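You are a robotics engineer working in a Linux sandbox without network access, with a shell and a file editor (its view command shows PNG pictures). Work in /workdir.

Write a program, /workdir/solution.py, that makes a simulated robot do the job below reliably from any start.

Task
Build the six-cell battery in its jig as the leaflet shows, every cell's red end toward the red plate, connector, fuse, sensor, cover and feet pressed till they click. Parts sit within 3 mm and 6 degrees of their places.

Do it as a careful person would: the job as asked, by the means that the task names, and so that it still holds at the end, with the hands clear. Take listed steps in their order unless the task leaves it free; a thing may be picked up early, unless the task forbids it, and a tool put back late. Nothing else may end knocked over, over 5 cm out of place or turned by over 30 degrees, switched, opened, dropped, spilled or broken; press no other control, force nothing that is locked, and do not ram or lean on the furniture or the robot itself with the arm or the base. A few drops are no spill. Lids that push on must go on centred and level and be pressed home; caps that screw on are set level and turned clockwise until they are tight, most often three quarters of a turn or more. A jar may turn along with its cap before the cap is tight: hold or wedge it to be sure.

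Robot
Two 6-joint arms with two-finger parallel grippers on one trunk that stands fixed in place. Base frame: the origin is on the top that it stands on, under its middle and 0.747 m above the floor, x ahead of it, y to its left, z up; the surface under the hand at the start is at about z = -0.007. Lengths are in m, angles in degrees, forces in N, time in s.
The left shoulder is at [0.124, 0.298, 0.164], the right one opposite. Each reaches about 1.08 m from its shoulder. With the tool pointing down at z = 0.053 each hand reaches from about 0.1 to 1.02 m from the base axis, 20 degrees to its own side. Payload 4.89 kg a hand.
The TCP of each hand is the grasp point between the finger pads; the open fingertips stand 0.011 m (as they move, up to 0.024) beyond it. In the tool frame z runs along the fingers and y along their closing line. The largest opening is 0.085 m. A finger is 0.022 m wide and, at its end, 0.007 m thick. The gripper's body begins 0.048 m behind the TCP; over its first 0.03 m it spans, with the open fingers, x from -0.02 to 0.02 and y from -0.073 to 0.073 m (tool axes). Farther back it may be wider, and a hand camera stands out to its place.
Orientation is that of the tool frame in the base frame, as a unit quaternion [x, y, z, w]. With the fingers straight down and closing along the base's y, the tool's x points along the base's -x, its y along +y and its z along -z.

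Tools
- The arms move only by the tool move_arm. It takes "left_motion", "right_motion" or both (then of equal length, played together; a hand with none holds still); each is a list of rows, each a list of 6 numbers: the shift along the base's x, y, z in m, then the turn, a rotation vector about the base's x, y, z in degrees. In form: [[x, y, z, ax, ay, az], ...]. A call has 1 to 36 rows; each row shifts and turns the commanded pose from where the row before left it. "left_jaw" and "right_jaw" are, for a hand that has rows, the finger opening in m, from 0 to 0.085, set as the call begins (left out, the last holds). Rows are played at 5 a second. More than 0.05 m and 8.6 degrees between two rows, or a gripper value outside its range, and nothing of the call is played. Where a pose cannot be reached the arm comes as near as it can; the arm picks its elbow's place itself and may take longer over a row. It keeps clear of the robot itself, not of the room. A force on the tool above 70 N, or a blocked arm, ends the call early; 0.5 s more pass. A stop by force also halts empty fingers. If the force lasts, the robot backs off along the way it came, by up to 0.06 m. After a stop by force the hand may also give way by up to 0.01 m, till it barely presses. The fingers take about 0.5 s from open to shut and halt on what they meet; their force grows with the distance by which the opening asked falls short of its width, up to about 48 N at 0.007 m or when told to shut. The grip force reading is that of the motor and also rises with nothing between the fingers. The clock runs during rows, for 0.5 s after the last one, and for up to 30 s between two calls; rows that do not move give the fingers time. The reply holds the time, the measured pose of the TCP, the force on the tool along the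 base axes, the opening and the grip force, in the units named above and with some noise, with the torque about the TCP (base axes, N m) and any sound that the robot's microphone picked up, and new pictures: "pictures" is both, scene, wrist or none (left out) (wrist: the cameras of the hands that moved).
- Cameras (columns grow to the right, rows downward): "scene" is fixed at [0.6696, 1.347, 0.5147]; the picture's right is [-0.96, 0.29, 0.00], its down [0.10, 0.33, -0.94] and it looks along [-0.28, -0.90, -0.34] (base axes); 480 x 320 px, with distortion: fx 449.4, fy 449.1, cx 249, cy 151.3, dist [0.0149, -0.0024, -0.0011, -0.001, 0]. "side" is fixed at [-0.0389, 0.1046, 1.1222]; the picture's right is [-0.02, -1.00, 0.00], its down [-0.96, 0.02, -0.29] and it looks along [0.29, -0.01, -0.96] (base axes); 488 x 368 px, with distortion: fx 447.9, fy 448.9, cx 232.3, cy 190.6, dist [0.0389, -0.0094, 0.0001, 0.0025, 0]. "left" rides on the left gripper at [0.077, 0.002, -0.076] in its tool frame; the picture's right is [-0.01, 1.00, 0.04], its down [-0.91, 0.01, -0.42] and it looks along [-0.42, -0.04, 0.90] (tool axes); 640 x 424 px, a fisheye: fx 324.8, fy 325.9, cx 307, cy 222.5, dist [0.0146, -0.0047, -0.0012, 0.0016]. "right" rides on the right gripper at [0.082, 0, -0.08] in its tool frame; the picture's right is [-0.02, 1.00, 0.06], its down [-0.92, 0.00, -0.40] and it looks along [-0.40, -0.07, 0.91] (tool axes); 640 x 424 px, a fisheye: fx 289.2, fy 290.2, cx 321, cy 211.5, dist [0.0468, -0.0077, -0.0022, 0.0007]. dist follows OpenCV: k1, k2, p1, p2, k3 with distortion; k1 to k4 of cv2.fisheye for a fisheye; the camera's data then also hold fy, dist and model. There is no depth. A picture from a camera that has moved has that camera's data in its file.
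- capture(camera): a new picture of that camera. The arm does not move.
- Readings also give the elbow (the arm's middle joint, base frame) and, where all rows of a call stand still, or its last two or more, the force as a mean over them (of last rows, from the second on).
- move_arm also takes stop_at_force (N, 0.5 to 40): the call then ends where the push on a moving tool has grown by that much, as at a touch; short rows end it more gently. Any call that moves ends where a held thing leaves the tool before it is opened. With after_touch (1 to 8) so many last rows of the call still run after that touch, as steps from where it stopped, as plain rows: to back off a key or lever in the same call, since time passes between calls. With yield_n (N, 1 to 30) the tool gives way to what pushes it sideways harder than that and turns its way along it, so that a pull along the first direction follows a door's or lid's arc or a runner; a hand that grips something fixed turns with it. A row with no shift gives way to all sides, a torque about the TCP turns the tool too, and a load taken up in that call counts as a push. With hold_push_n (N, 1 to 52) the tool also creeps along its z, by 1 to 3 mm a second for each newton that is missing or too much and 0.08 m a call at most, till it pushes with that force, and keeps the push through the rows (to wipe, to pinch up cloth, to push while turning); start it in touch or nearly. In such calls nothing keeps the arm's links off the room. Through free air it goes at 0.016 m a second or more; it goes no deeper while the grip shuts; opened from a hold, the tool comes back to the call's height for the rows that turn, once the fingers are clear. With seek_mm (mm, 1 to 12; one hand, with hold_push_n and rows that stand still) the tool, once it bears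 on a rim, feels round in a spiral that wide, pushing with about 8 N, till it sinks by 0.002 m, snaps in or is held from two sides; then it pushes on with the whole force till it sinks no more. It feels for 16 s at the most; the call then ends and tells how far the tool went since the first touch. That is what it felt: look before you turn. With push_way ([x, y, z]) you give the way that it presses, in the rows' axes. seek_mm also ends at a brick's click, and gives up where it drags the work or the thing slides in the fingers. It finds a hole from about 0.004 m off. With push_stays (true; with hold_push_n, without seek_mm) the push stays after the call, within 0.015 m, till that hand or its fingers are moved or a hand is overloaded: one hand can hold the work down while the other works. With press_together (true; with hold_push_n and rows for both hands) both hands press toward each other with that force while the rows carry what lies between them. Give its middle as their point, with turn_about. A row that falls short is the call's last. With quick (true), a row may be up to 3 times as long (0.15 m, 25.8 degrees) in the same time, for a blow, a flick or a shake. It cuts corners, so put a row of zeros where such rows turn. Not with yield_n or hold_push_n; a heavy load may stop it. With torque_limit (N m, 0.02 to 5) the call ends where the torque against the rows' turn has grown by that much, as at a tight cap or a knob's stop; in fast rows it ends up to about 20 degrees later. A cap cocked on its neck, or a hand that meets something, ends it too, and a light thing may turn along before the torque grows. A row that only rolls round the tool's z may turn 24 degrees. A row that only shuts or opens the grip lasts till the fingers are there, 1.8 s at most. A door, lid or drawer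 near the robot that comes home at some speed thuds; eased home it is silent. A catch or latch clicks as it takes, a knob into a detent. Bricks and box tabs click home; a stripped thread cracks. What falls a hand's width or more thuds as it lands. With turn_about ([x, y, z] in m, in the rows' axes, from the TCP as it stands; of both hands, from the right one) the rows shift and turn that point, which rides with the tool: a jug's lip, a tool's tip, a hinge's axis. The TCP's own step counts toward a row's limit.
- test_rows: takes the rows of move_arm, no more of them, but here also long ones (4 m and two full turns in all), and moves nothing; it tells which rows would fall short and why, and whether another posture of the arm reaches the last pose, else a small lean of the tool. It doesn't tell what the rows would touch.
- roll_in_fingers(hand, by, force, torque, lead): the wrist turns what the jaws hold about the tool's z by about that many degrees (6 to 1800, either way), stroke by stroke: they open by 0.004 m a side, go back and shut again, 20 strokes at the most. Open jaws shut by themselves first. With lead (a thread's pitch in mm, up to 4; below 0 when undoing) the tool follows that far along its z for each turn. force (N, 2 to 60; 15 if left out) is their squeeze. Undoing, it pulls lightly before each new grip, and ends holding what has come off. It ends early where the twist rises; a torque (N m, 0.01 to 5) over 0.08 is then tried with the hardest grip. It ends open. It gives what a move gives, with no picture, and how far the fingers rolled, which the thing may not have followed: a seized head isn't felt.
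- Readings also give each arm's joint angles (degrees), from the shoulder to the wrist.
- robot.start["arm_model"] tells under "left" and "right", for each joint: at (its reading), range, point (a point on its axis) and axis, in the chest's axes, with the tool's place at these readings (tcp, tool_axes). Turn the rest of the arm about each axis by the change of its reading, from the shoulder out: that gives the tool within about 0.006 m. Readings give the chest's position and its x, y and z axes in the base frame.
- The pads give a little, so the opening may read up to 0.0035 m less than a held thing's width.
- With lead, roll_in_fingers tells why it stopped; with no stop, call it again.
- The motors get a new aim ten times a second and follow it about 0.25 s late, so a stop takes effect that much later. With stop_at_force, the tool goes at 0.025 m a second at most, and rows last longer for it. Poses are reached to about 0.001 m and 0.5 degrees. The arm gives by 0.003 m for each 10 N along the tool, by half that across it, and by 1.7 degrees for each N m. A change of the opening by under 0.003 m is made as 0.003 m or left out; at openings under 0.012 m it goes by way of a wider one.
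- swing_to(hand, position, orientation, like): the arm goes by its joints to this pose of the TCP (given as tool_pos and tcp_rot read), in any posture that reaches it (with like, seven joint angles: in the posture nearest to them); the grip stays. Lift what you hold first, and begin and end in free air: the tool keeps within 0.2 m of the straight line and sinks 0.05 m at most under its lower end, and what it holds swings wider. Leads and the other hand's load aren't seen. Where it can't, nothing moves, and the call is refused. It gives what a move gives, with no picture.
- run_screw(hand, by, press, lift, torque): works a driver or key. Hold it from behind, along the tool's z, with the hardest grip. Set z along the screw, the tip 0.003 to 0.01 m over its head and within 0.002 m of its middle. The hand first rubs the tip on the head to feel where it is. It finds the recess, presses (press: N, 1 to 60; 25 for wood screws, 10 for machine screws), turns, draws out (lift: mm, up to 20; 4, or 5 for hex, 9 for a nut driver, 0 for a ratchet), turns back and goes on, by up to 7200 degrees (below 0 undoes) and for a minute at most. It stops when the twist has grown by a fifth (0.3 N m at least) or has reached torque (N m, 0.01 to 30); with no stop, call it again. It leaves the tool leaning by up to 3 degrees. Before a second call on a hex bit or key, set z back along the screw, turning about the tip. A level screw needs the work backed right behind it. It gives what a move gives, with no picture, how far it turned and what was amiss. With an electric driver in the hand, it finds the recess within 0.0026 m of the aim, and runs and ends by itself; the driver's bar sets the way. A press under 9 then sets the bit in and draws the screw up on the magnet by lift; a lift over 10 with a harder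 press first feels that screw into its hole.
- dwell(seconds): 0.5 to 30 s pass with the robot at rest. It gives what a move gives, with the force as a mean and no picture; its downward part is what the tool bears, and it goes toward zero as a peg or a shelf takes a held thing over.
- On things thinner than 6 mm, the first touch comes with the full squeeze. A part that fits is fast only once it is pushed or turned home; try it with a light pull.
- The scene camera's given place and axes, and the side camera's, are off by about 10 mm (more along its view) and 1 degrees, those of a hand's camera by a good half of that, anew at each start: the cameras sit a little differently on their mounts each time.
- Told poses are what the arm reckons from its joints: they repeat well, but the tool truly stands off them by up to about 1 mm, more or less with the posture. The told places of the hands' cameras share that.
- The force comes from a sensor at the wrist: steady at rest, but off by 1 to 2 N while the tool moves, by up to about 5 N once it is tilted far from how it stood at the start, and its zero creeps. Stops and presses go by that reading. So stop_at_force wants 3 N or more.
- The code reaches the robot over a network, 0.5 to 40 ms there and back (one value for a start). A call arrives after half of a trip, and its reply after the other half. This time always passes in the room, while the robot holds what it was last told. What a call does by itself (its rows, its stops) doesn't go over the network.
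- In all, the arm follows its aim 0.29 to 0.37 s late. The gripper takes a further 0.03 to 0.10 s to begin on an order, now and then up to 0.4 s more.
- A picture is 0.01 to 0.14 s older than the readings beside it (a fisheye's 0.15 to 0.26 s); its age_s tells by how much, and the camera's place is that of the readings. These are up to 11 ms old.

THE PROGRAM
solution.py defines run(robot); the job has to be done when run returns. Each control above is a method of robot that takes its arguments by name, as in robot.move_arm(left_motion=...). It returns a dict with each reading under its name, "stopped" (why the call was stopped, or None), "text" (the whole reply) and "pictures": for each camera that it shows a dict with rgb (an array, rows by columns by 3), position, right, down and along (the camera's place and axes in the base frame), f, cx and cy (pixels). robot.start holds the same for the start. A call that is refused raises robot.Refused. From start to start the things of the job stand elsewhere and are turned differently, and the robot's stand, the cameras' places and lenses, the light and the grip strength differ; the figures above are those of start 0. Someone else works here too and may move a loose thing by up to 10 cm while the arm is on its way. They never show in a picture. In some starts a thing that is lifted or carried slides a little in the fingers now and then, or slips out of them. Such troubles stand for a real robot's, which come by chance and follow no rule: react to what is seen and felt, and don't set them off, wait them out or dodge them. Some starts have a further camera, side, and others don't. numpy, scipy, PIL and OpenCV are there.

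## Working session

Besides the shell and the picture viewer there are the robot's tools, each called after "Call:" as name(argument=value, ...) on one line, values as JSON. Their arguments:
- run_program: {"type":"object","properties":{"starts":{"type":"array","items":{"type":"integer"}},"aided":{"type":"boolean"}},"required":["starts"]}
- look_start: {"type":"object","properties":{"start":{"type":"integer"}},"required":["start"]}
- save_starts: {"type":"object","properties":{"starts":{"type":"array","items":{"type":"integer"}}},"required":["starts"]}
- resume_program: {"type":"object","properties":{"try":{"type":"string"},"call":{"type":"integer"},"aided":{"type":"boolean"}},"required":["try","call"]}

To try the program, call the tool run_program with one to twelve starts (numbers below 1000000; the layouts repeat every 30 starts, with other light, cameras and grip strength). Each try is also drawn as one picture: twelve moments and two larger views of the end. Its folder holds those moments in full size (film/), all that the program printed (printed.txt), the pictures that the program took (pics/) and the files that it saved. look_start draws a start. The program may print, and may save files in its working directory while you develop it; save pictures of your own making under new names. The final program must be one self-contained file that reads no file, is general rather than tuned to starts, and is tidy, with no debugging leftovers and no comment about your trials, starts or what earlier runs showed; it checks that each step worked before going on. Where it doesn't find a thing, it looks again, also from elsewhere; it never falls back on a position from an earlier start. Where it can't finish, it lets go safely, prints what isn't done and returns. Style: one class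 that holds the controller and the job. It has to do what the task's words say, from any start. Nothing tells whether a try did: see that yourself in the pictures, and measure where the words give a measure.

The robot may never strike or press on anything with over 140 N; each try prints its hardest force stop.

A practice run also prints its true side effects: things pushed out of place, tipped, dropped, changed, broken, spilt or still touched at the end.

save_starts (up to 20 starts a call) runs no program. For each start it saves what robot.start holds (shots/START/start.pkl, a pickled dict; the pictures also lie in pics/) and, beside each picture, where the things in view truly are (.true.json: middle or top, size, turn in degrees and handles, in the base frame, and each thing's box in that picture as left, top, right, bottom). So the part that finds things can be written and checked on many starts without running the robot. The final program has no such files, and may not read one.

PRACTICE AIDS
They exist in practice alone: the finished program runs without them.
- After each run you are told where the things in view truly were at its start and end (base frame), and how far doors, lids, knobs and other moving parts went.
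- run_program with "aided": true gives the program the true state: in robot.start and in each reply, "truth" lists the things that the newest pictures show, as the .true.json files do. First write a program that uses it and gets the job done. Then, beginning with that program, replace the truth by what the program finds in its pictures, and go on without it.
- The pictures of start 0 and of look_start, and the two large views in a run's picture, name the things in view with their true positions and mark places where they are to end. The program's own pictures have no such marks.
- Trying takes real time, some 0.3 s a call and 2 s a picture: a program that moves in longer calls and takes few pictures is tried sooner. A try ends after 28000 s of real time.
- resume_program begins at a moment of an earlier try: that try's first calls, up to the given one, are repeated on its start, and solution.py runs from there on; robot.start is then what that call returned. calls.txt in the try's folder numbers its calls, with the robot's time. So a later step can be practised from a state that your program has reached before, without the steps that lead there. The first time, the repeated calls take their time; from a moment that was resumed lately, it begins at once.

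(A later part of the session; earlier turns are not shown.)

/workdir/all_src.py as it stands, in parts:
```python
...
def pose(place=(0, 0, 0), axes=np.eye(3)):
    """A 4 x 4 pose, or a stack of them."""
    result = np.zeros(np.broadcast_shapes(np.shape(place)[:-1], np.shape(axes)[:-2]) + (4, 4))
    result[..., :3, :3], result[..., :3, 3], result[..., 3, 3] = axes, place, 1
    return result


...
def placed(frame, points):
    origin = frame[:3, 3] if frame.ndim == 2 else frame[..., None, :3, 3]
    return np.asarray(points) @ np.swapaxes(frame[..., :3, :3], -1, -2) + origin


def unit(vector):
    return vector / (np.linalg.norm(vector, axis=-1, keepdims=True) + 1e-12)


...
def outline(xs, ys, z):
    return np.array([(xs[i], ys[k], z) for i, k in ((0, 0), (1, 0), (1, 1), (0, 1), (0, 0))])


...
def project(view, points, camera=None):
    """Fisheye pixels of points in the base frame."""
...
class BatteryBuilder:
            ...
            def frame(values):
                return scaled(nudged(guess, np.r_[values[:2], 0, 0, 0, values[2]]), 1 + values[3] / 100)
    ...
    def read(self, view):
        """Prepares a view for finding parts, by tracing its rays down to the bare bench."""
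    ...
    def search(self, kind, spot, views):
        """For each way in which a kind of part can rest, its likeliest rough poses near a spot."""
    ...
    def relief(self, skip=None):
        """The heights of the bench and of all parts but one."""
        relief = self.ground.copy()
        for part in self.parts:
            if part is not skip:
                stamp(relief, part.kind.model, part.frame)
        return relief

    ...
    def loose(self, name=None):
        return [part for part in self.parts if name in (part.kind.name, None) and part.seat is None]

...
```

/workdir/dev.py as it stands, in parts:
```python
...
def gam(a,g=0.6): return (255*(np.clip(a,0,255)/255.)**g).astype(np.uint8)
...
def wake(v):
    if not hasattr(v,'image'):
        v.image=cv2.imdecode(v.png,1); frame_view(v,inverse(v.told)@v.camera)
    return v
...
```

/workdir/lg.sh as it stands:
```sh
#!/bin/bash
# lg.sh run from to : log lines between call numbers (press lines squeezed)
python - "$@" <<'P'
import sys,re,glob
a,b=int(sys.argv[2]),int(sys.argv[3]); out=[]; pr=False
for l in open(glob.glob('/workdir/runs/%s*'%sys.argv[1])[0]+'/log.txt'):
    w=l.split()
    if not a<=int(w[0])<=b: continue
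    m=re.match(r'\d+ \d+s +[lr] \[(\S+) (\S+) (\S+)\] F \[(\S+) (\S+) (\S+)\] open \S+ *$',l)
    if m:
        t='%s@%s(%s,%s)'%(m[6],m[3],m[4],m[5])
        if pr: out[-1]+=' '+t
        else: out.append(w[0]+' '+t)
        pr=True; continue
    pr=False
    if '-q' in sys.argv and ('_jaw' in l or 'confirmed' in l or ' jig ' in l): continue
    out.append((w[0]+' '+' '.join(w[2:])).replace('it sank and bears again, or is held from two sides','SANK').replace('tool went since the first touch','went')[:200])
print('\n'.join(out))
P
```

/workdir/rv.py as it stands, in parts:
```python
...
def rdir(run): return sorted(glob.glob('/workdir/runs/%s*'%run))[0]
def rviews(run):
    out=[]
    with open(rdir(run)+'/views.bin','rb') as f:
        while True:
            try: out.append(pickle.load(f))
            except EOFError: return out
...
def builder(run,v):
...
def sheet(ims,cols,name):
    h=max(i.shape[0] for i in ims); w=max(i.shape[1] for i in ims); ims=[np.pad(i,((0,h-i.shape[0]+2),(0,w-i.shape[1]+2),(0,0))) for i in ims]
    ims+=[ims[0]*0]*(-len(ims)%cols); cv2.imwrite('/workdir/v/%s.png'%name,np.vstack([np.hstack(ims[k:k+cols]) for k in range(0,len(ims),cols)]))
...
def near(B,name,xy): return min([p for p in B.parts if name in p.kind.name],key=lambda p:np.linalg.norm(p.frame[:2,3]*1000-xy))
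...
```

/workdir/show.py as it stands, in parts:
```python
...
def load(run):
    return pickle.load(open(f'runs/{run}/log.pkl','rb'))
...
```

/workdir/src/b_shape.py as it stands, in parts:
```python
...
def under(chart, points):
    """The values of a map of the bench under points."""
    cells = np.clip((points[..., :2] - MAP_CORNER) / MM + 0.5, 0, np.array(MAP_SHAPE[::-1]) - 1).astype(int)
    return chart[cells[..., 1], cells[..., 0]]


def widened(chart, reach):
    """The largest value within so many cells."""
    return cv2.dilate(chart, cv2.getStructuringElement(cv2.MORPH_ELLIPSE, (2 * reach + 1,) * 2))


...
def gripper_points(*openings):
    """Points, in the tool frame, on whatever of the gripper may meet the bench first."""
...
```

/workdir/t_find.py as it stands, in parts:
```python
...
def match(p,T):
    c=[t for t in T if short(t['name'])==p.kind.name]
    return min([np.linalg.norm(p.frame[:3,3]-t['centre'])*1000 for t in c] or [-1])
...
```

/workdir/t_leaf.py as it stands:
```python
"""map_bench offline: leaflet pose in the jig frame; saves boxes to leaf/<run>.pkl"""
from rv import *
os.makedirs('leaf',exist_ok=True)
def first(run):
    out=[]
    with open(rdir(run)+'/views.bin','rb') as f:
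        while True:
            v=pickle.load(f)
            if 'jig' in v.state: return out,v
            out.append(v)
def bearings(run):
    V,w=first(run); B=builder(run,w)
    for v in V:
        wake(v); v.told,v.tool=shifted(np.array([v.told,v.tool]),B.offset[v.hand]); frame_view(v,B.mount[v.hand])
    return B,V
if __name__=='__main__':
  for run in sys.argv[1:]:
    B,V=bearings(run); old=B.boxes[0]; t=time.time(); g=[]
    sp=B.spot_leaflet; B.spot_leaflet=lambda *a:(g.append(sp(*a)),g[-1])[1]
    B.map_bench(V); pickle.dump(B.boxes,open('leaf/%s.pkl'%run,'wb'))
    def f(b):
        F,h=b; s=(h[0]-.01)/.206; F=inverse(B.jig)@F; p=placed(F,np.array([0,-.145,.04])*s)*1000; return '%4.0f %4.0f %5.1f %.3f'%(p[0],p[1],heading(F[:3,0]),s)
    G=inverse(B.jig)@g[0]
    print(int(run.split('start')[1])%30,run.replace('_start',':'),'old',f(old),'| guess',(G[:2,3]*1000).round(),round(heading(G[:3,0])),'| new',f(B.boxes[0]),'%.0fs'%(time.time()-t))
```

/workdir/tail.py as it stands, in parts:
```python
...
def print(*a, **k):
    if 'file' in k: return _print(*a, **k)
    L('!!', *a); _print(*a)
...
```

```bash
cd /workdir; ./lg.sh 023_start104 76 470 -q | cut -c1-220; ls runs/023_start104/film; python - <<'E'
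from rv import *
print([(v.n,v.tag[:4],v.hand[0]) for v in rviews('023_start104') if 76<v.n<470])
E
```

```text
76 stock cover [315 627] 1.22; shell [253 490] 0.83; cell [148 -124] 1.07; cell [393 141] 1.09; cell [260 -17] 0.95; cell [433 -315] 1.07; cell [498 -241] 1.02; cell [133 -6] 0.82; plus [217 656] 0.92
85 stock cover [317 625] 0.89; shell [254 490] 0.83; cell [133 -6] 1.08; cell [148 -124] 0.89; cell [261 -17] 0.81; cell [391 126] 0.62; senso [371 -35] 1.04; link [165 273] 0.94; conne [376 68] 1.04;
85 == shell [253.6 491 15.6] wall 269
97 examined up [-0 -0 1] est-true [0.7 -0.2 0.6] yaw -0 tilt 0
97 plan right seat 0 w 63/75 tilt 15>15 tip [-1.2 0 -4.6] [276.2 182.7 19.6]
105 lower None err [0 -0.1 -0]
114 load [0 -0.1 -0.1 -0.1 -0 -0.2] sup None est-true [-0 -0.3 0.6] yaw -0 tilt 0
118 lower 1.0 err [0 0.5 1]
129 lower 0.6 err [0.4 0.6 0.6]
133 == minus plate [98.1 600.5 14.6] wall 323
145 examined up [-0 -0 1] est-true [-0.6 0.2 -1.3] yaw 90 tilt 0
145 plan left seat None w 5/17 tilt 30>30 tip [1.8 -0 0.9] [569.3 6.6 8.6]
153 lower None err [0 0.2 -0.5]
160 load [-0.4 -0 1.3 0 0 -0] sup None est-true [0.2 -0.2 -2.2] yaw 90 tilt 0
162 lower -3.0 err [-0.3 -0.2 -3]
165 == minus plate [569.3 6.6 8.6] wall 371
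174 examined up [0 -0 1] est-true [-0.1 0.1 -1.3] yaw -89 tilt 0
174 plan left seat 0 w 5/17 tilt 15>15 tip [-1.3 0 3] [246.7 294.5 21.3]
182 lower None err [-0.2 -0.1 0]
191 load [0.3 -0 -0 0 -0.1 -0] sup None est-true [0.5 -0.2 -1.2] yaw -90 tilt 1
195 lower None err [-0.3 -0.3 -0.2]
204 lower -0.2 err [0.1 -0.1 -0.2]
208 == link plate [165.6 273.5 8.6] wall 416
217 examined up [0 0 1] est-true [0.2 -0.3 -1.1] yaw -90 tilt 0
217 plan right seat 0 w 5/17 tilt 0>0 tip [0 0 2.2] [262.9 219.3 21.3]
228 lower None err [-0.4 -0.1 0.2]
237 load [0.2 -0 -0 -0 -0.1 0] sup None est-true [0.6 -0.9 -0.6] yaw -90 tilt 3
241 lower None err [-0.5 0.2 -0.9]
250 lower -0.5 err [-0 0.3 -0.5]
254 == link plate [468.6 549.3 8.6] wall 456
267 examined up [0 -0 1] est-true [-0.4 -0.2 -1] yaw 90 tilt 0
267 plan left seat 1 w 5/17 tilt 0>0 tip [-13 0 2.2] [278.5 143.9 21.3]
275 lower None err [0.4 0.2 0.2]
281 l [408.9 502.4 123.9] F [0 -1 -0] open 0.0/69 the held thing left the tool {'heard': 'thud'}
281 !! link plate: the left arm stopped short: stopped in row 11 (left hand): the held thing left the tool; the commanded pose is now the measured one
290 stock link [470 147] 1.13 MISSING []
290 == link plate [470.4 147 8.6] wall 498
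299 examined up [-0 0 1] est-true [210.3 -73.9 -13.4] yaw 177 tilt 0
299 plan left seat 1 w 43/55 tilt 0>0 tip [0 -4 2.2] [278.5 143.9 21.3]
307 lower 9.7 err [0 -0.1 9.7]
307 !! link plate: a finger landed on something beside the link plate
310 == link plate [472.2 145.7 8.6] wall 525
319 examined up [-0 -0 1] est-true [215.6 -77.8 -13.4] yaw -3 tilt 0
319 plan right seat None w 43/55 tilt 37>37 tip [-0 6.6 -1.2] [569.3 6.6 8.6]
330 lower 0.9 err [-0.7 -0.1 0.9]
333 !! link plate: the fingers didn't close on the link plate
336 == link plate [476.1 141.9 10.6] wall 553
345 examined up [0 0.3 1] est-true [213.4 -78.7 -14.9] yaw -3 tilt 0
345 plan right seat None w 43/55 tilt 21>37 tip [-0 4.4 -0.8] [569.3 6.6 8.6]
354 stock MISSING ['link plate']
354 !! link plate: the link plate has moved
393 stock link [433 582] 1.04 MISSING []
393 == link plate [433.5 582.7 2.1] wall 611
402 examined up [-0 1 0] est-true [0.4 0.6 1.1] yaw -90 tilt 90
402 plan left seat None w 43/55 tilt 0>0 tip [0 -1.3 2] [198.9 50.3 2.1]
410 lower -4.2 err [0.2 -0.1 -4.2]
418 load [-0.7 0 1 -0 1.6 0] sup None est-true [0.1 0.5 -0.2] yaw -50 tilt 90
420 lower -0.7 err [0.2 -0.1 -0.7]
423 == link plate [198.9 50.3 2.1] wall 648
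432 examined up [0 1 0] est-true [-0.5 0.3 1.1] yaw -90 tilt 90
432 plan left seat None w 43/55 tilt 53>37 tip [-0 7 -0.7] [569.3 6.6 8.6]
440 lower -3.0 err [-0.1 0.2 -3]
448 load [-0.5 -0 2.2 -0.1 -2.4 0.1] sup None est-true [0.3 1.3 -0.3] yaw 90 tilt 1
450 lower -1.4 err [0.2 -0.1 -1.4]
453 == link plate [569.3 6.6 8.6] wall 677
462 examined up [-0 0 1] est-true [-0.6 -1.5 0.6] yaw -90 tilt 0
462 plan left seat 1 w 5/17 tilt 0>0 tip [10 0 1.2] [278.5 143.9 21.3]
468 l [580.1 4.1 58.1] F [0 0 -0] open 16.7/0 the force on the tool passed its limit at 70 N (the readings are from after the stop)
468 !! link plate: the left arm stopped short: stopped in row 3 (left hand): the force on the tool passed its limit at 70 N (the readings are from after the stop); the commanded pose is now the measur
00_0s.png
01_49s.png
02_157s.png
03_266s.png
04_414s.png
05_640s.png
06_972s.png
07_1196s.png
08_1478s.png
09_1824s.png
10_2251s.png
11_2528s.png
[(82, 'look', 'r'), (85, 'look', 'r'), (88, 'exam', 'r'), (91, 'exam', 'r'), (97, 'exam', 'r'), (100, 'pick', 'r'), (114, 'inse', 'r'), (139, 'exam', 'l'), (142, 'exam', 'l'), (145, 'exam', 'l'), (148, 'pick', 'l'), (160, 'set_', 'l'), (168, 'exam', 'l'), (171, 'exam', 'l'), (174, 'exam', 'l'), (177, 'pick', 'l'), (191, 'inse', 'l'), (211, 'exam', 'l'), (214, 'exam', 'l'), (217, 'exam', 'l'), (223, 'pick', 'r'), (237, 'inse', 'r'), (261, 'exam', 'l'), (264, 'exam', 'l'), (267, 'exam', 'l'), (270, 'pick', 'l'), (287, 'look', 'l'), (290, 'look', 'l'), (293, 'exam', 'l'), (296, 'exam', 'l'), (299, 'exam', 'l'), (302, 'pick', 'l'), (313, 'exam', 'l'), (316, 'exam', 'l'), (319, 'exam', 'l'), (325, 'pick', 'r'), (339, 'exam', 'r'), (342, 'exam', 'r'), (345, 'exam', 'r'), (348, 'pick', 'r'), (351, 'look', 'r'), (354, 'look', 'r'), (360, 'swee', 'r'),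 (363, 'swee', 'r'), (366, 'swee', 'r'), (369, 'swee', 'r'), (375, 'swee', 'l'), (378, 'swee', 'l'), (381, 'swee', 'l'), (384, 'swee', 'l'), (387, 'swee', 'l'), (390, 'swee', 'l'), (393, 'swee', 'l'), (396, 'exam', 'l'), (399, 'exam', 'l'), (402, 'exam', 'l'), (405, 'pick', 'l'), (418, 'set_', 'l'), (426, 'exam', 'l'), (429, 'exam', 'l'), (432, 'exam', 'l'), (435, 'pick', 'l'), (448, 'set_', 'l'), (456, 'exam', 'l'), (459, 'exam', 'l'), (462, 'exam', 'l'), (465, 'pick', 'l')]
```

```bash
cd /workdir; cat > t_lo.py <<'E'
"""leaflet overlay on hand views"""
from rv import *
run=sys.argv[1]; N=[int(a) for a in sys.argv[2:]]; ims=[]
F,h=pickle.load(open('leaf/%s.pkl'%run,'rb'))[0]; s=(h[0]-.01)/.206
for v in rviews(run):
    if v.n in N:
        wake(v); a=gam(v.image[:,:,::-1],.8).copy(); o=outline((-.204*s,.204*s),(-.145*s,.145*s),.04*s+.001)
        P=placed(F,np.linspace(o[:-1],o[1:],40).reshape(-1,3)); P=P[unit(P-v.camera[:3,3])@v.camera[:3,2]>.3]
        for p in project(v,P): cv2.circle(a,tuple(map(int,p)),2,(0,0,255),-1)
        a=cv2.resize(a,None,fx=.6,fy=.6,interpolation=cv2.INTER_AREA); cv2.putText(a,'%d %s'%(v.n,v.hand[0]),(3,14),0,.5,(0,255,255)); ims.append(a)
sheet(ims,4,'x')
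E
python t_lo.py 023_start104 85 114 145 160 168 171 174 177 191 237 287 290
```

```text
(no output)
```

View /workdir/v/x.png

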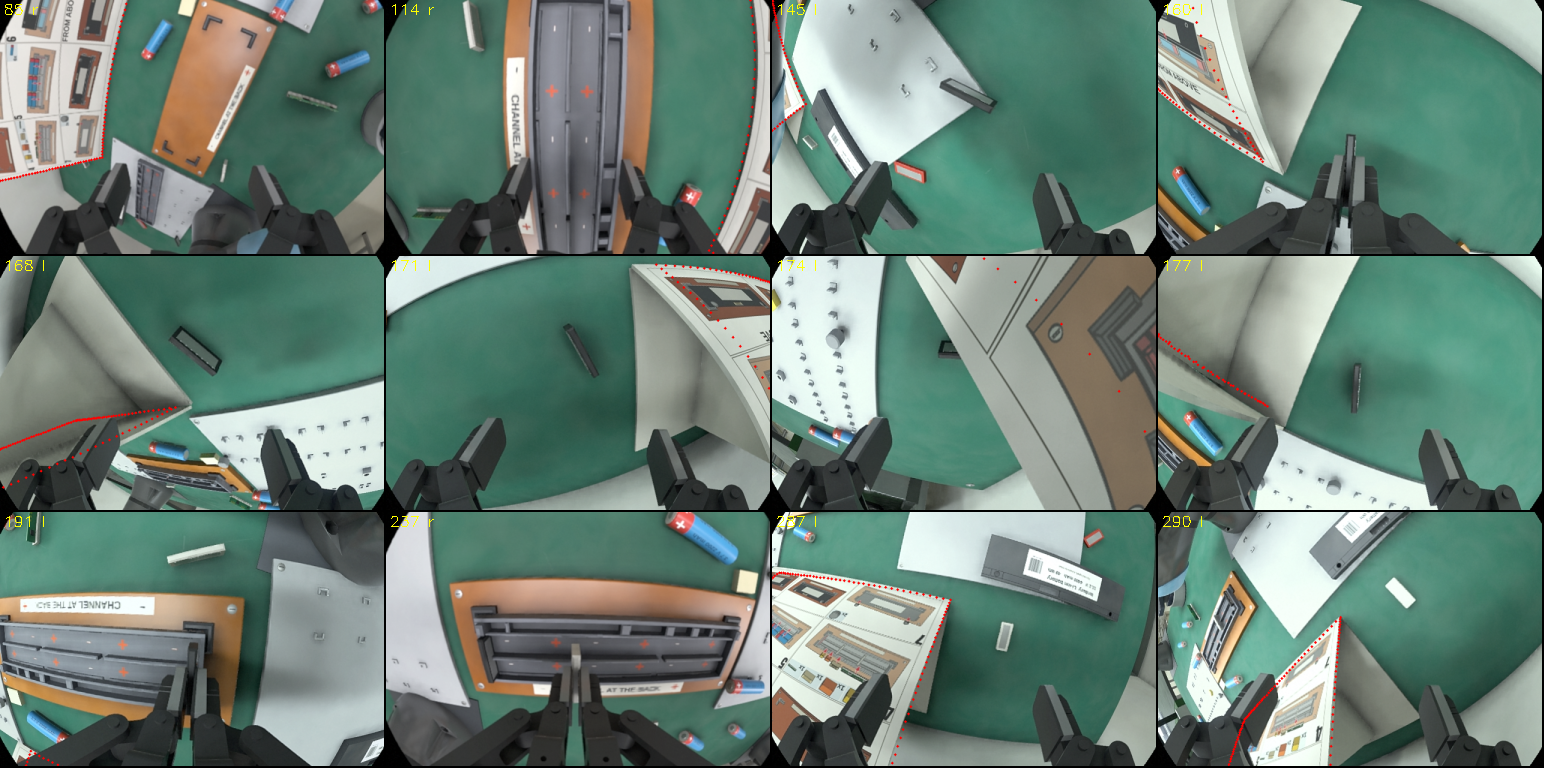

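```bash
cd /workdir; python t_lo.py 023_start104 13 293 296 299 302 351 354 448; ./lg.sh 023_start104 1010 1082 | cut -c1-250;  ./lg.sh 023_start104 1230 1340 -q | cut -c1-250
```

```text
1010 l ft_jaw 0.0072 [288.2 241.6 47.5] F [0 0 -0] open 8.1/0 {'hardest press of base, trunk or arm so far': '80 N'}
1012 l [287.7 241.6 77.6] F [1 0 -1] open 8.1/0 {'hardest press of base, trunk or arm so far': '80 N'}
1014 l ft_jaw 0 [288.7 233.8 80.8] F [0 1 -0] open 0.0/69 {'hardest press of base, trunk or arm so far': '80 N'}
1016 l _force 4.5 [288.9 233.8 56.1] F [1 0 0] open 0.0/75 TOUCH {'hardest press of base, trunk or arm so far': '80 N'}
1016 lower -0.4 err [0.2 -0.3 -0.4]
1018 l [288.6 234.7 68.3] F [0 0 -1] open 0.0/68 {'hardest press of base, trunk or arm so far': '80 N'}
1020 l [288.6 234 93.5] F [1 0 -1] open 0.0/68 {'hardest press of base, trunk or arm so far': '80 N'}
1020 == connector [376.5 69 3.6] wall 1309
1023 l ft_jaw 0.085 [370.8 65.7 80.3] F [1 1 0] open 85.3/0 {'hardest press of base, trunk or arm so far': '80 N'}
1026 l ft_jaw 0.085 [393.4 41.7 74] F [1 0 -1] open 85.3/0 {'hardest press of base, trunk or arm so far': '80 N'}
1029 l ft_jaw 0.085 [382.1 71.8 79.9] F [1 -1 -2] open 85.3/0 {'hardest press of base, trunk or arm so far': '80 N'}
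1029 examined up [-0 1 0] est-true [0.1 -0.2 0.6] yaw 0 tilt 90
1029 plan left seat None w 30/36 tilt 45>45 tip [-0 4.8 3.7] [171.5 85 3.6]
1032 l ft_jaw 0.085 [337.5 56.6 91.8] F [1 0 -4] open 85.3/0 {'hardest press of base, trunk or arm so far': '80 N'}
1032 confirmed [-0.3 0.2 0 0 -0 -0.1] est-true [-0.2 0.1 0.6] yaw 0 tilt 90
1033 l ft_jaw 0.0364 [337.5 56.7 91.7] F [0 -0 -4] open 36.3/0 {'hardest press of base, trunk or arm so far': '80 N'}
1035 l [364.5 65.2 47] F [0 -0 -3] open 36.3/1 {'hardest press of base, trunk or arm so far': '80 N'}
1037 l _force 4.5 [364.9 65 41.4] F [1 -1 -2] open 36.3/0 TOUCH {'hardest press of base, trunk or arm so far': '80 N'}
1037 lower 16.3 err [0.6 0.3 16.3]
1037 !! connector: a finger landed on something beside the connector
1038 l ft_jaw 0.0423 [364.8 65 41.3] F [1 -0 -4] open 42.5/0 {'hardest press of base, trunk or arm so far': '80 N'}
1040 l [337.1 57.7 91.3] F [1 0 -4] open 42.5/0 {'hardest press of base, trunk or arm so far': '80 N'}
1040 == connector [376.8 68.1 3.6] wall 1332
1043 l ft_jaw 0.085 [371.3 65.9 80.7] F [1 1 0] open 84.9/0 {'hardest press of base, trunk or arm so far': '80 N'}
1046 l ft_jaw 0.085 [382.8 36.5 74.1] F [1 1 -0] open 84.9/0 {'hardest press of base, trunk or arm so far': '80 N'}
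1049 l ft_jaw 0.085 [382.7 71.2 80.1] F [1 -0 -2] open 84.9/0 {'hardest press of base, trunk or arm so far': '80 N'}
1049 examined up [-0 1 0] est-true [0.4 0 0.6] yaw 0 tilt 90
1049 plan right seat None w 30/36 tilt 45>45 tip [-0 4.8 3.7] [171.5 85 3.6]
1052 l [303.6 285.7 540.7] F [1 -0 -1] open 84.9/0 {'hardest press of base, trunk or arm so far': '80 N'}
1055 r ht_jaw 0.085 [337 57.2 90.9] F [0 2 1] open 85.3/0 {'hardest press of base, trunk or arm so far': '80 N'}
1055 confirmed [-0.3 -0.3 0 0 -0 -0.8] est-true [0.1 -0.2 0.6] yaw -1 tilt 90
1056 r ht_jaw 0.0364 [337.1 57.2 91] F [0 2 2] open 36.3/0 {'hardest press of base, trunk or arm so far': '80 N'}
1058 r [364.8 64.6 46.6] F [-0 1 2] open 36.9/0 {'hardest press of base, trunk or arm so far': '80 N'}
1060 r _force 4.5 [365 65 41.2] F [-1 2 2] open 36.9/1 TOUCH {'hardest press of base, trunk or arm so far': '80 N'}
1060 lower 16.3 err [0.3 0.4 16.3]
1060 !! connector: a finger landed on something beside the connector
1061 r ht_jaw 0.0429 [364.9 65 41.1] F [-0 1 1] open 42.8/0 {'hardest press of base, trunk or arm so far': '80 N'}
1063 r [337.2 57.3 90.3] F [0 2 1] open 42.8/0 {'hardest press of base, trunk or arm so far': '80 N'}
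1063 == connector [377.1 67.8 3.6] wall 1359
1066 r ht_jaw 0.085 [364.6 75.9 79.3] F [0 -0 -2] open 85.3/0 {'hardest press of base, trunk or arm so far': '80 N'}
1069 r ht_jaw 0.085 [382.6 103.4 70.7] F [-0 -0 0] open 85.3/0 {'hardest press of base, trunk or arm so far': '80 N'}
1072 r ht_jaw 0.085 [389.9 60.4 78.2] F [1 1 0] open 85.3/0 {'hardest press of base, trunk or arm so far': '80 N'}
1072 examined up [0 1 0] est-true [-0 -0.2 0.6] yaw -0 tilt 90
1072 plan right seat None w 30/36 tilt 45>45 tip [-0 4.8 3.7] [573.9 -63.2 3.6]
1075 r ht_jaw 0.085 [337 57.3 91.3] F [-0 2 1] open 85.3/0 {'hardest press of base, trunk or arm so far': '80 N'}
1075 confirmed [-2.4 -0.6 -0 0 -0 0.6] est-true [-2.5 -0.8 0.6] yaw 0 tilt 90
1076 r ht_jaw 0.0364 [337 57.4 91.2] F [0 2 1] open 36.0/0 {'hardest press of base, trunk or arm so far': '80 N'}
1078 r [362.2 64.1 47] F [-1 0 2] open 36.0/0 {'hardest press of base, trunk or arm so far': '80 N'}
1080 r _force 4.5 [362.4 64.2 39.3] F [-0 1 2] open 36.0/0 TOUCH {'hardest press of base, trunk or arm so far': '80 N'}
1080 lower 14.4 err [0.3 0.4 14.4]
1080 !! connector: a finger landed on something beside the connector
1081 r ht_jaw 0.042 [362.4 64.1 39.2] F [-0 1 2] open 42.5/1 {'hardest press of base, trunk or arm so far': '80 N'}
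1230 r [365.2 64.5 48.5] F [-0 1 1] open 36.0/0 {'hardest press of base, trunk or arm so far': '80 N'}
1232 r _force 4.5 [365.2 65 37.2] F [-1 0 2] open 36.3/0 TOUCH {'hardest press of base, trunk or arm so far': '80 N'}
1232 lower 10.2 err [0.1 0.5 10.2]
1232 !! connector: a finger landed on something beside the connector
1235 r [346.1 59.2 92.3] F [0 1 0] open 42.5/0 {'hardest press of base, trunk or arm so far': '80 N'}
1235 == connector [375.9 67.3 3.6] wall 1538
1244 examined up [-0 1 0] est-true [0 -0.2 0.6] yaw -0 tilt 90
1244 == cell [393.1 141.1 9.2] wall 1548
1253 examined up [-0 -0 1] est-true [-0 -0.6 1.2] yaw -0 tilt 128
1253 plan right seat None w 70/82 tilt 0>0 tip [0 0 0.5] [592.6 -8.8 9.2]
1259 r [367.8 119.5 47.6] F [-0 -0 0] open 82.5/0 {'hardest press of base, trunk or arm so far': '80 N'}
1261 r _force 4.5 [368 119.5 26.4] F [-0 0 1] open 82.5/0 {'hardest press of base, trunk or arm so far': '80 N'}
1261 lower None err [0.4 -0.3 0.9]
1264 r [367.7 119.9 90.5] F [-0 -0 0] open 70.1/85 {'hardest press of base, trunk or arm so far': '80 N'}
1267 r [592.4 -9.2 90.4] F [-0 0 1] open 70.1/84 {'hardest press of base, trunk or arm so far': '80 N'}
1267 load [-0.8 0.1 0.8 0 -0.1 -0] sup None est-true [0.2 -0.1 0.2] yaw -0 tilt 128
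1269 r _force 4.5 [593.2 -9.5 25.6] F [0 -1 1] open 70.1/84 TOUCH {'hardest press of base, trunk or arm so far': '80 N'}
1269 lower -0.8 err [0.4 0.2 -0.8]
1272 == connector [377 67.8 3.6] wall 1580
1281 examined up [0 1 -0] est-true [0.3 -0.3 0.6] yaw -1 tilt 90
1281 plan left seat None w 30/36 tilt 30>30 tip [-0 3.2 0.5] [401.8 183.7 3.6]
1284 r [303.7 -285.6 540.1] F [-1 0 0] open 85.3/0 {'hardest press of base, trunk or arm so far': '80 N'}
1290 l [365.7 65 49] F [1 -1 -2] open 36.3/0 {'hardest press of base, trunk or arm so far': '80 N'}
1292 l _force 4.5 [365.6 64.9 27.8] F [0 -1 -2] open 36.3/0 {'hardest press of base, trunk or arm so far': '80 N'}
1292 lower None err [-0.4 -0.1 0.6]
1295 l [346.1 60.3 93.3] F [1 -1 -3] open 30.1/84 {'hardest press of base, trunk or arm so far': '80 N'}
1298 l [401.8 215.4 93.1] F [1 2 -1] open 30.1/84 {'hardest press of base, trunk or arm so far': '80 N'}
1298 load [0.3 0 0.1 0 -1.4 -0] sup None est-true [0.7 -0.7 0.7] yaw -0 tilt 90
1300 l _force 4.5 [402.1 204.2 59.1] F [2 2 -0] open 30.1/84 TOUCH {'hardest press of base, trunk or arm so far': '80 N'}
1300 lower 31.5 err [0.3 8 31.5]
1302 l [401.4 223.8 92.6] F [1 2 -1] open 30.1/84 {'hardest press of base, trunk or arm so far': '80 N'}
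1302 !! connector: something lies where the connector was to go
1304 l [401.1 243.7 118.1] F [1 2 -1] open 30.1/84 {'hardest press of base, trunk or arm so far': '80 N'}
1307 l [344.7 67.6 92.8] F [0 -0 -2] open 30.1/84 {'hardest press of base, trunk or arm so far': '80 N'}
1307 load [0.1 0 -0.2 -0 -0.5 0] sup None est-true [0.4 -0.1 1] yaw 0 tilt 89
1309 l _force 4.5 [364.4 69.3 28.1] F [0 -1 -2] open 30.1/84 TOUCH {'hardest press of base, trunk or arm so far': '80 N'}
1309 lower 0.8 err [-0.2 4.6 0.8]
1312 == connector [376.9 68 3.6] wall 1628
1321 examined up [0 1 0] est-true [0.3 -0.2 0.6] yaw 0 tilt 90
1321 plan left seat None w 30/36 tilt 0>0 tip [0 -1.7 4] [401.8 183.7 3.6]
1327 l [380.2 74.3 47.8] F [1 -0 0] open 36.3/0 {'hardest press of base, trunk or arm so far': '80 N'}
1329 l _force 4.5 [380.4 74.4 25.2] F [0 0 -0] open 36.3/0 {'hardest press of base, trunk or arm so far': '80 N'}
1329 lower None err [0.3 0.8 -0.2]
1332 l [379.9 74.4 90.5] F [0 -0 -1] open 30.1/84 {'hardest press of base, trunk or arm so far': '80 N'}
1335 l [402.4 179.6 90.4] F [0 -1 0] open 30.1/84 {'hardest press of base, trunk or arm so far': '80 N'}
1335 load [-0.4 -0 0.9 0 -0 -0] sup None est-true [0.1 -0.1 0] yaw 0 tilt 90
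1337 l _force 4.5 [402.1 180.3 25.6] F [0 -0 0] open 30.1/84 TOUCH {'hardest press of base, trunk or arm so far': '80 N'}
1337 lower -0.5 err [0.3 0.7 -0.5]
1340 == connector [401.8 183.7 3.6] wall 1659
```

View /workdir/v/x.png

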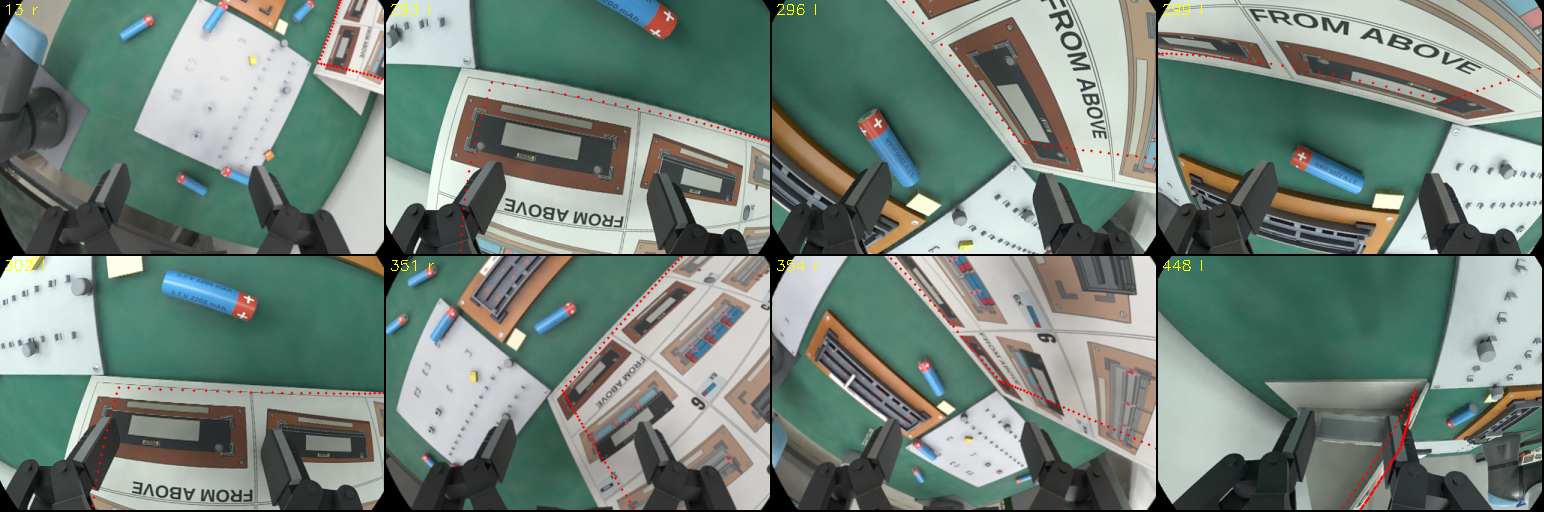

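```bash
cd /workdir; grep -n "def gripper_solids" -A52 src/b_shape.py; cat > t1.py <<'E'
from rv import *
run='023_start104'; V=rviews(run)
import re
T={}
for l in open(rdir(run)+'/log.txt'):
    m=re.match(r'(\d+) \S+ +lower (\S+) err',l)
    if m and m[2]!='None': T[int(m[1])]=float(m[2])
for v in V:
    if v.tag=='pick' and 1030<v.n<1240:
        B=builder(run,v); p=near(B,'connector',(376,68)); n=min(k for k in T if k>v.n)
        l=[l for l in open(rdir(run)+'/log.txt') if l.startswith('%d '%n)][0]; pos=np.array(re.search(r'\[(.*?)\]',l)[1].split(),float)/1000
        tool=pose(pos+B.offset[v.hand],v.tool[:3,:3]); G=gripper_points(.036); G=G[0] if isinstance(G,tuple) else G
        P=placed(tool,G); R=widened(B.relief(p),2); g=P[:,2]-under(R,P); i=g.argmin()
        print(v.n,v.hand,'x.z %.2f'%tool[2,0],'touch',T[n],'gap %.1f'%(g[i]*1000),'at tool',G[i]*1000,'world',P[i]*1000,'lens',B.lens[v.hand][:3,3]*1000, placed(tool,B.lens[v.hand][:3,3])*1000)
print([(q.kind.name[:4],(q.frame[:3,3]*1000).round().tolist()) for q in B.loose()], B.level)
E
python t1.py; python - <<'E'
import cv2
a=cv2.imread('/workdir/runs/023_start104/film/08_1478s.png'); print(a.shape); h,w=a.shape[:2]
cv2.imwrite('/workdir/v/x.png',cv2.resize(a[int(.2*h):int(.7*h),int(.25*w):int(.75*w)],None,fx=3.5,fy=3.5,interpolation=cv2.INTER_CUBIC))
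E
```

```text
117:def gripper_solids(opening):
118-    """Pads, fingers, linkage and palm in the tool frame, in millimetres."""
119-    gap, tip = opening / 2 / MM, tip_reach(opening) / MM
120-    pad = block(11, (gap, gap + PAD_THICKNESS / MM), (tip - PAD_LENGTH / MM, tip))
121-    finger = np.vstack([block(7, (gap + 7, gap + 11.5), (tip - 8, tip - 7)), block(8, (gap + 7, gap + 15), (tip - 39, tip - 38))])
122-    linkage = np.vstack([block(15, (gap + 2, gap + 22), (tip - 40, tip - 38.5)), block(20, (0, 0.4 * gap + 57), (-75, tip - 62))])
123-    return [("black", corners * [1, side, 1]) for side in (1, -1) for corners in (pad, finger, linkage)] + [
124-        ("black", block(38, 45, (-100, -66)))]
125-
126-
127-def pad_model():
128-    """The lines that the hand camera sees on the pads of the open fingers."""
129-    lines = [np.roll(outline((44.22, 49.38), (-26.61, 7.78), 11), 1, axis=1),
130-             np.array([(8, 42.82, 11.01), (-11.03, 42.82, 11.01), (-11.03, 42.82, -20)])]
131-    face = turn(EY, 90)
132-    return build_model(gripper_solids(WIDEST)[-1:], [(line * [1, side, 1]) @ face for line in lines for side in (1, -1)], faces=[face])
133-
134-
135-def overlap(first, second, share=0.4, margin=2 * MM):
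136-    """Whether that share of one of two parts would lie in the room that the other takes up."""
137-    return any(np.mean(box_gap(placed(a.frame, a.kind.model.points), b.frame, b.kind.model.half) < margin) > share
138-               for a, b in ((first, second), (second, first)))
139-
140-
141-def gripper_points(*openings):
142-    """Points, in the tool frame, on whatever of the gripper may meet the bench first."""
143-    points = [lattice((-38, 38), (-45, 45), -66, 20)]
144-    for opening in openings:
145-        gap, tip = opening / 2 / MM, tip_reach(opening) / MM
146-        finger = np.vstack([lattice((-11, 11), (gap, gap + 7.5), tip, 4.5), lattice((-11, 11), (gap + 1, gap + 11), tip - 7, 8),
147-                            lattice((-11, 11), (gap + 1, gap + 12), tip - 18, 12), lattice((-15, 15), (gap + 2, gap + 22), tip - 38, 16),
148-                            lattice((-20, 20), 0.4 * gap + 57, tip - 62, 21)])
149-        points += [finger, finger * [1, -1, 1]]
150-    return np.vstack(points) * MM
151-
152-
153-def grasp_set(grips):
154-    """Tool poses in a part's frame, with their widths and merits; a group shares one orientation."""
155-    found = []
156-    leans = [0, 180] + [side * lean for side in (1, -1) for lean in (15, 30, 37, 45, 60, 75, 90, 105, 120, 135, 150)]
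157-    for group, ((across, width, length, span, liking), flip, lean) in enumerate(itertools.product(grips, (0, 180), leans)):
158-        axes = across @ turn(EY, lean) @ turn(EZ, flip) @ DOWN
159-        face = lattice((-length, length), 0, span, 0.7 * MM) @ across.T
160-        sideways, _, depth = (face @ axes).T
161-        wanted = min(min(2 * length, PAD_WIDTH) * np.ptp(span) * 0.75, 130 * MM * MM)
162-        for offset in MM * np.array([0, -2, 2, -4, 4, -6, 6, -8, 8, -10, 10, -13, 13, -20, 20, -33, 33, -45, 45]):
163-            strip = np.abs(sideways - offset) < PAD_WIDTH / 2 - MM
164-            for bite in MM * np.r_[3, 4, 4.6, 5.3, 6:10, 10.5:17:1.5] if strip.any() and abs(offset) < 1.5 * np.abs(sideways).max() else ():
165-                tip = depth[strip].min() + bite
166-                touched = strip & (depth < tip)
167-                share = touched.mean() * 2 * length * np.ptp(span) / wanted
168-                if share > 0.15 and (bite > 0.0045 or lean % 90 == 0):
169-                    merit = (liking + min(share, 1) ** 0.5 - 20 * abs(sideways[touched].mean() - offset)
1032 left x.z 0.71 touch 16.3 gap 16.8 at tool [-11.    29.    15.87] world [375.83  38.    22.19] lens [ 78.3    4.58 -73.75] [369.33  61.08 148.79]
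1055 right x.z 0.71 touch 16.3 gap 17.0 at tool [-11.    29.    15.87] world [375.9   37.84  22.38] lens [ 81.1    5.23 -75.87] [369.73  61.13 152.32]
1075 right x.z -0.71 touch 14.4 gap 15.1 at tool [ 11.   -29.    15.87] world [373.04  36.94  20.49] lens [ 81.1    5.23 -75.87] [253.67  40.91  35.87]
1098 left x.z -0.71 touch 14.0 gap 14.7 at tool [ 11.   -29.    15.87] world [373.44  36.63  20.06] lens [ 78.3    4.58 -73.75] [257.56  39.71  35.93]
1118 left x.z -0.50 touch 12.4 gap 9.9 at tool [11.   29.   15.87] world [356.15  92.7   19.32] lens [ 78.3    4.58 -73.75] [263.04  42.37  63.54]
1141 right x.z -0.71 touch 14.1 gap 15.8 at tool [ 11.   -25.5   22.87] world [377.61  42.44  15.17] lens [ 81.1    5.23 -75.87] [254.31  41.    35.27]
1161 right x.z 0.70 touch 14.5 gap 15.2 at tool [-11.    29.    15.87] world [375.41  37.24  20.57] lens [ 81.1    5.23 -75.87] [369.96  60.71 150.51]
1184 left x.z 0.71 touch 14.0 gap 15.5 at tool [-11.    25.5   22.87] world [378.6   42.47  14.91] lens [ 78.3    4.58 -73.75] [368.34  60.69 146.48]
1204 left x.z -0.71 touch 12.3 gap 13.0 at tool [ 11.   -29.    15.87] world [373.11  36.52  18.38] lens [ 78.3    4.58 -73.75] [257.21  40.9   33.75]
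1227 right x.z -0.50 touch 10.2 gap 8.7 at tool [11.   29.   15.87] world [356.4   92.63  18.03] lens [ 81.1    5.23 -75.87] [259.04  43.14  62.4 ]
[('cove', [316.0, 628.0, 12.0]), ('cell', [149.0, -125.0, 9.0]), ('cell', [393.0, 141.0, 9.0]), ('cell', [261.0, -17.0, 17.0]), ('cell', [434.0, -315.0, 9.0]), ('cell', [498.0, -241.0, 15.0]), ('cell', [133.0, -7.0, 9.0]), ('fuse', [528.0, -164.0, 10.0]), ('sens', [371.0, -36.0, 10.0]), ('conn', [377.0, 68.0, 4.0]), ('foot', [400.0, 36.0, 14.0]), ('foot', [465.0, -36.0, 14.0])] -0.0006253615333832521
(400, 640, 3)
```

View /workdir/v/x.png

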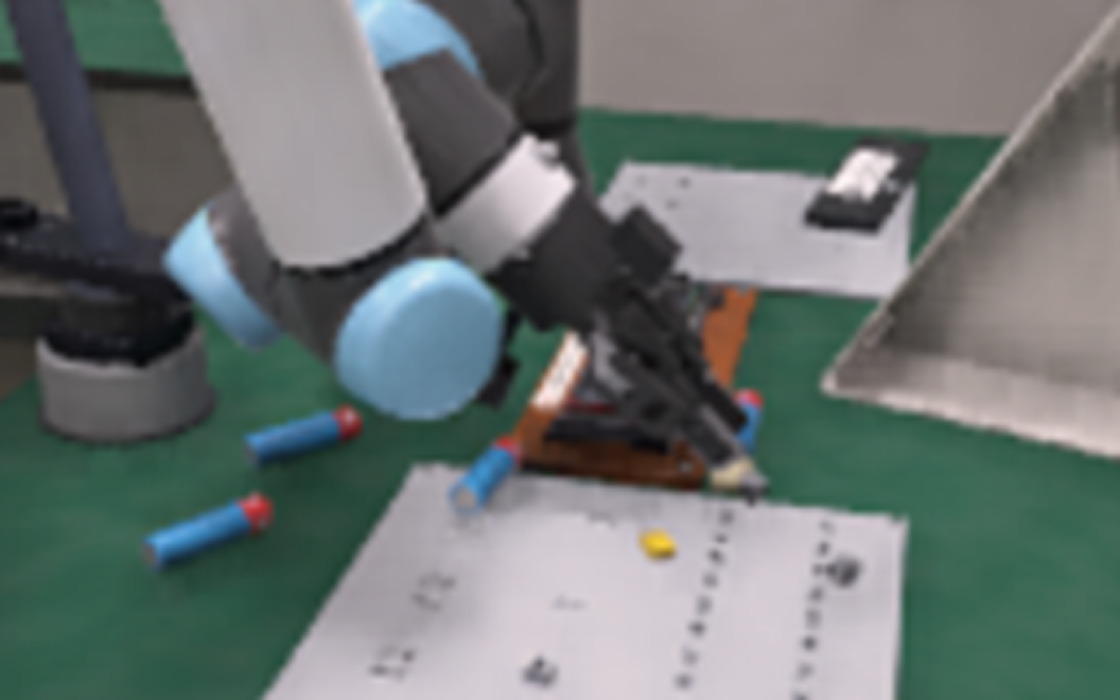

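```bash
cd /workdir; grep -E "limit|blocked" runs/023_start104/log.txt | grep -v '!!' | sed 's/the force on the tool passed its limit at 70 N (the readings are from after the stop)/LIMIT/; s/hardest press of base, trunk or arm so far/HP/' | cut -c1-170; grep -lE "limit|blocked|hardest press" runs/0[12]*/log.txt; python - <<'E'
from rv import *
import re
# lens heights at successful picks
out=[]
for run in open('good_runs.txt').read().split():
    for v in rviews(run):
        if v.tag=='pick' and v.tool[2,0]<-.55: out.append((run[:3]+':'+run[9:],v.n,round(v.tool[2,0],2)))
print(out)
E
```

```text
468 633s  l [580.1 4.1 58.1] F [0 0 -0] open 16.7/0 LIMIT 
480 646s  l ft_jaw 0.085 [571 -7.4 95.3] F [-2 -0 -0] open 84.9/0 the force on the tool passed its limit at 75 N (the readings are from after the stop) 
495 665s  l ft_jaw 0.085 [579.9 -20.4 99.2] F [0 1 -1] open 84.9/0 the force on the tool passed its limit at 174 N (the readings are from after the stop) 
615 825s  l ft_jaw 0.085 [442 319.7 190] F [-1 1 4] open 85.3/0 LIMIT 
624 835s  l ft_jaw 0.085 [391.3 503.3 149.6] F [1 2 0] open 85.3/0 LIMIT 
687 917s  l ft_jaw 0.085 [583.6 -155.9 101.5] F [-5 -1 6] open 85.6/0 the force on the tool passed its limit at 80 N (the readings are from after the stop) 
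690 919s  l ft_jaw 0.085 [602 -115.2 111.5] F [-2 -0 -0] open 85.6/0 LIMIT 
696 925s  l ft_jaw 0.085 [575.1 -128.4 95.7] F [-1 1 2] open 85.3/0 the force on the tool passed its limit at 78 N (the readings are from after the stop) 
719 957s  r ht_jaw 0.085 [580.8 -106.6 102.2] F [-4 -1 4] open 85.6/0 the force on the tool passed its limit at 86 N (the readings are from after the stop) 
737 977s  r ht_jaw 0.085 [660.7 -104.6 201.8] F [-2 -1 3] open 85.3/0 the force on the tool passed its limit at 96 N (the readings are from after the stop) 
740 979s  r ht_jaw 0.085 [646 -45 171.1] F [-13 -1 7] open 84.0/0 the force on the tool passed its limit at 76 N (the readings are from after the stop) 
746 983s  r ht_jaw 0.085 [620.3 -3.7 136.9] F [-12 -2 14] open 84.0/0 the force on the tool passed its limit at 94 N (the readings are from after the stop) 
749 986s  r ht_jaw 0.085 [651.8 20.3 142.1] F [-9 1 9] open 79.0/1 the force on the tool passed its limit at 89 N (the readings are from after the stop) 
752 987s  r ht_jaw 0.085 [654.2 4.4 148.6] F [-6 -4 5] open 85.9/3 the force on the tool passed its limit at 86 N (the readings are from after the stop) 
758 999s  l ft_jaw 0.085 [666.9 5.8 206.2] F [-4 -0 1] open 85.6/1 the force on the tool passed its limit at 83 N (the readings are from after the stop) 
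767 1010s  r ht_jaw 0.085 [648 11.8 130.8] F [-0 -3 2] open 85.6/0 the force on the tool passed its limit at 86 N (the readings are from after the stop) 
794 1048s  l ft_jaw 0.085 [666.6 -40.2 221.5] F [1 1 -4] open 85.3/0 the arm was blocked (forearm on something outside) {'HP': '66 N'}
830 1089s  l ft_jaw 0.085 [591.2 -3.1 108.2] F [1 1 -1] open 85.3/0 the arm was blocked (forearm on something outside) {'HP': '72 N'}
833 1092s  l ft_jaw 0.085 [585.8 -14.5 118.2] F [1 1 -1] open 85.3/0 the arm was blocked (forearm on something outside) {'HP': '78 N'}
928 1207s  l ft_jaw 0.085 [580.7 -33.9 101] F [1 -0 -1] open 84.9/0 the arm was blocked (forearm on something outside) {'HP': '78 N'}
931 1209s  l ft_jaw 0.085 [588.8 -21 105.4] F [1 1 -1] open 84.9/0 the arm was blocked (forearm on something outside) {'HP': '80 N'}
runs/013_start30/log.txt
runs/013_start35/log.txt
runs/015_start36/log.txt
runs/016_start33/log.txt
runs/016_start36/log.txt
runs/019_start59/log.txt
runs/021_start68/log.txt
runs/023_start104/log.txt
[('016:48', 989, np.float64(-0.56)), ('016:51', 682, np.float64(-0.58)), ('017:53', 284, np.float64(-0.71)), ('021:71', 595, np.float64(-0.8)), ('023:104', 550, np.float64(-0.8)), ('023:104', 672, np.float64(-0.8)), ('023:104', 809, np.float64(-0.79)), ('023:104', 1075, np.float64(-0.71)), ('023:104', 1098, np.float64(-0.71)), ('023:104', 1141, np.float64(-0.71)), ('023:104', 1204, np.float64(-0.71)), ('023:77', 189, np.float64(-0.8)), ('023:79', 273, np.float64(-0.8))]
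```

```bash
cd /workdir; ./lg.sh 021_start71 588 612 -q; echo; ./lg.sh 023_start77 182 200; echo; ./lg.sh 023_start79 266 290 -q; echo; ./lg.sh 017_start53 278 296 -q; echo;  ./lg.sh 023_start104 545 560 -q; sed -n 169,178p src/b_shape.py; grep -n "jig_checked\|check_jig" src/*.py *.py | grep -v "all_src\|solution" | cut -c1-170
```

```text
588 examined up [0 1 -0] est-true [0.3 -0.4 -0.4] yaw 1 tilt 90
588 plan right seat None w 12/24 tilt 53>37 tip [-0 5.6 0.7] [410.4 -41.9 1.3]
600 lower -0.5 err [-0.1 -0.2 -0.5]
608 load [-2.1 -0 3 -0 0.6 -0] sup None est-true [0.4 0.4 -3.7] yaw -0 tilt 1
610 lower None err [-0.2 0.1 -3.6]

186 examined up [0 1 0] est-true [-0.4 0.7 0.1] yaw -90 tilt 90
186 plan right seat None w 43/55 tilt 53>37 tip [-0 6.9 -0.8] [434.5 -32.7 7.4]
189 confirmed [0.9 -0.1 -0 0 -0 -0] est-true [0.5 0.6 0.1] yaw -90 tilt 90
190 r ht_jaw 0.0547 [211 -156.9 89.1] F [3 -1 -2] open 55.1/0
194 lower 17.4 err [0.2 0.2 17.4]
194 !! minus plate: a finger landed on something beside the minus plate
195 r ht_jaw 0.0611 [184.7 -140.4 39] F [3 -0 -0] open 61.2/0
197 == minus plate [169.5 -132.4 1.1] wall 394

267 examined up [0 1 -0] est-true [0.2 1 -0.9] yaw -90 tilt 90
267 plan left seat None w 40/52 tilt 53>37 tip [-0 7 -0.7] [179.7 110.7 4]
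278 lower -1.2 err [0 -0.3 -1.2]
286 load [0.1 0 -0.2 0.1 -1.3 -0.1] sup None est-true [0.4 -0 -2.6] yaw 89 tilt 0
288 lower 0.5 err [0.1 0.1 0.5]

278 examined up [-0 0 1] est-true [-0.1 0.1 -0] yaw -90 tilt 0
278 plan left seat None w 5/17 tilt 45>45 tip [-7.7 0 3.6] [450.4 70.6 6]
285 test left hand would fall short: row 1, 2 (row 1: the arm would meet the robot's body; short by 0.018 m and 0.0 degrees; no clear posture reaches the last pose from here)
285 !! link plate: the left arm can't go that way
288 == link plate [169.2 364.2 6] wall 630

547 examined up [0 1 0] est-true [-0.5 -0.7 1.1] yaw 90 tilt 90
547 plan right seat None w 43/55 tilt 53>37 tip [-0 7 -0.7] [569.3 6.6 8.6]
555 lower -3.3 err [-0.1 -0.6 -3.3]
                    merit = (liking + min(share, 1) ** 0.5 - 20 * abs(sideways[touched].mean() - offset)
                             - 12 * np.linalg.norm(face[touched, :2].mean(0)))
                    found.append((pose(axes @ (offset, 0, tip - tip_reach(width)), axes), width, merit, group))
    return Record(**dict(zip(("frames", "widths", "merits", "groups"), map(np.array, zip(*found)))))


def headroom(relief, tools, points):
    """For each tool pose, how far the lowest of its points stays above a height map."""
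    points = placed(tools, points)
    return (points[..., 2] - under(relief, points)).min(-1)
src/e_robot.py:26:        self.level, self.scale, self.jig_checked = 0.0, 1.0, False
src/g_find.py:150:    def check_jig(self):
src/g_find.py:162:        self.parts, self.jig_checked = self.parts + strays, True
src/i_job.py:131:        self.jig_checked = False
src/i_job.py:169:            self.jig_checked = part.presses != 2 and proud is not None and proud < 0.006
src/i_job.py:326:                if not self.jig_checked:
src/i_job.py:327:                    self.check_jig()
```

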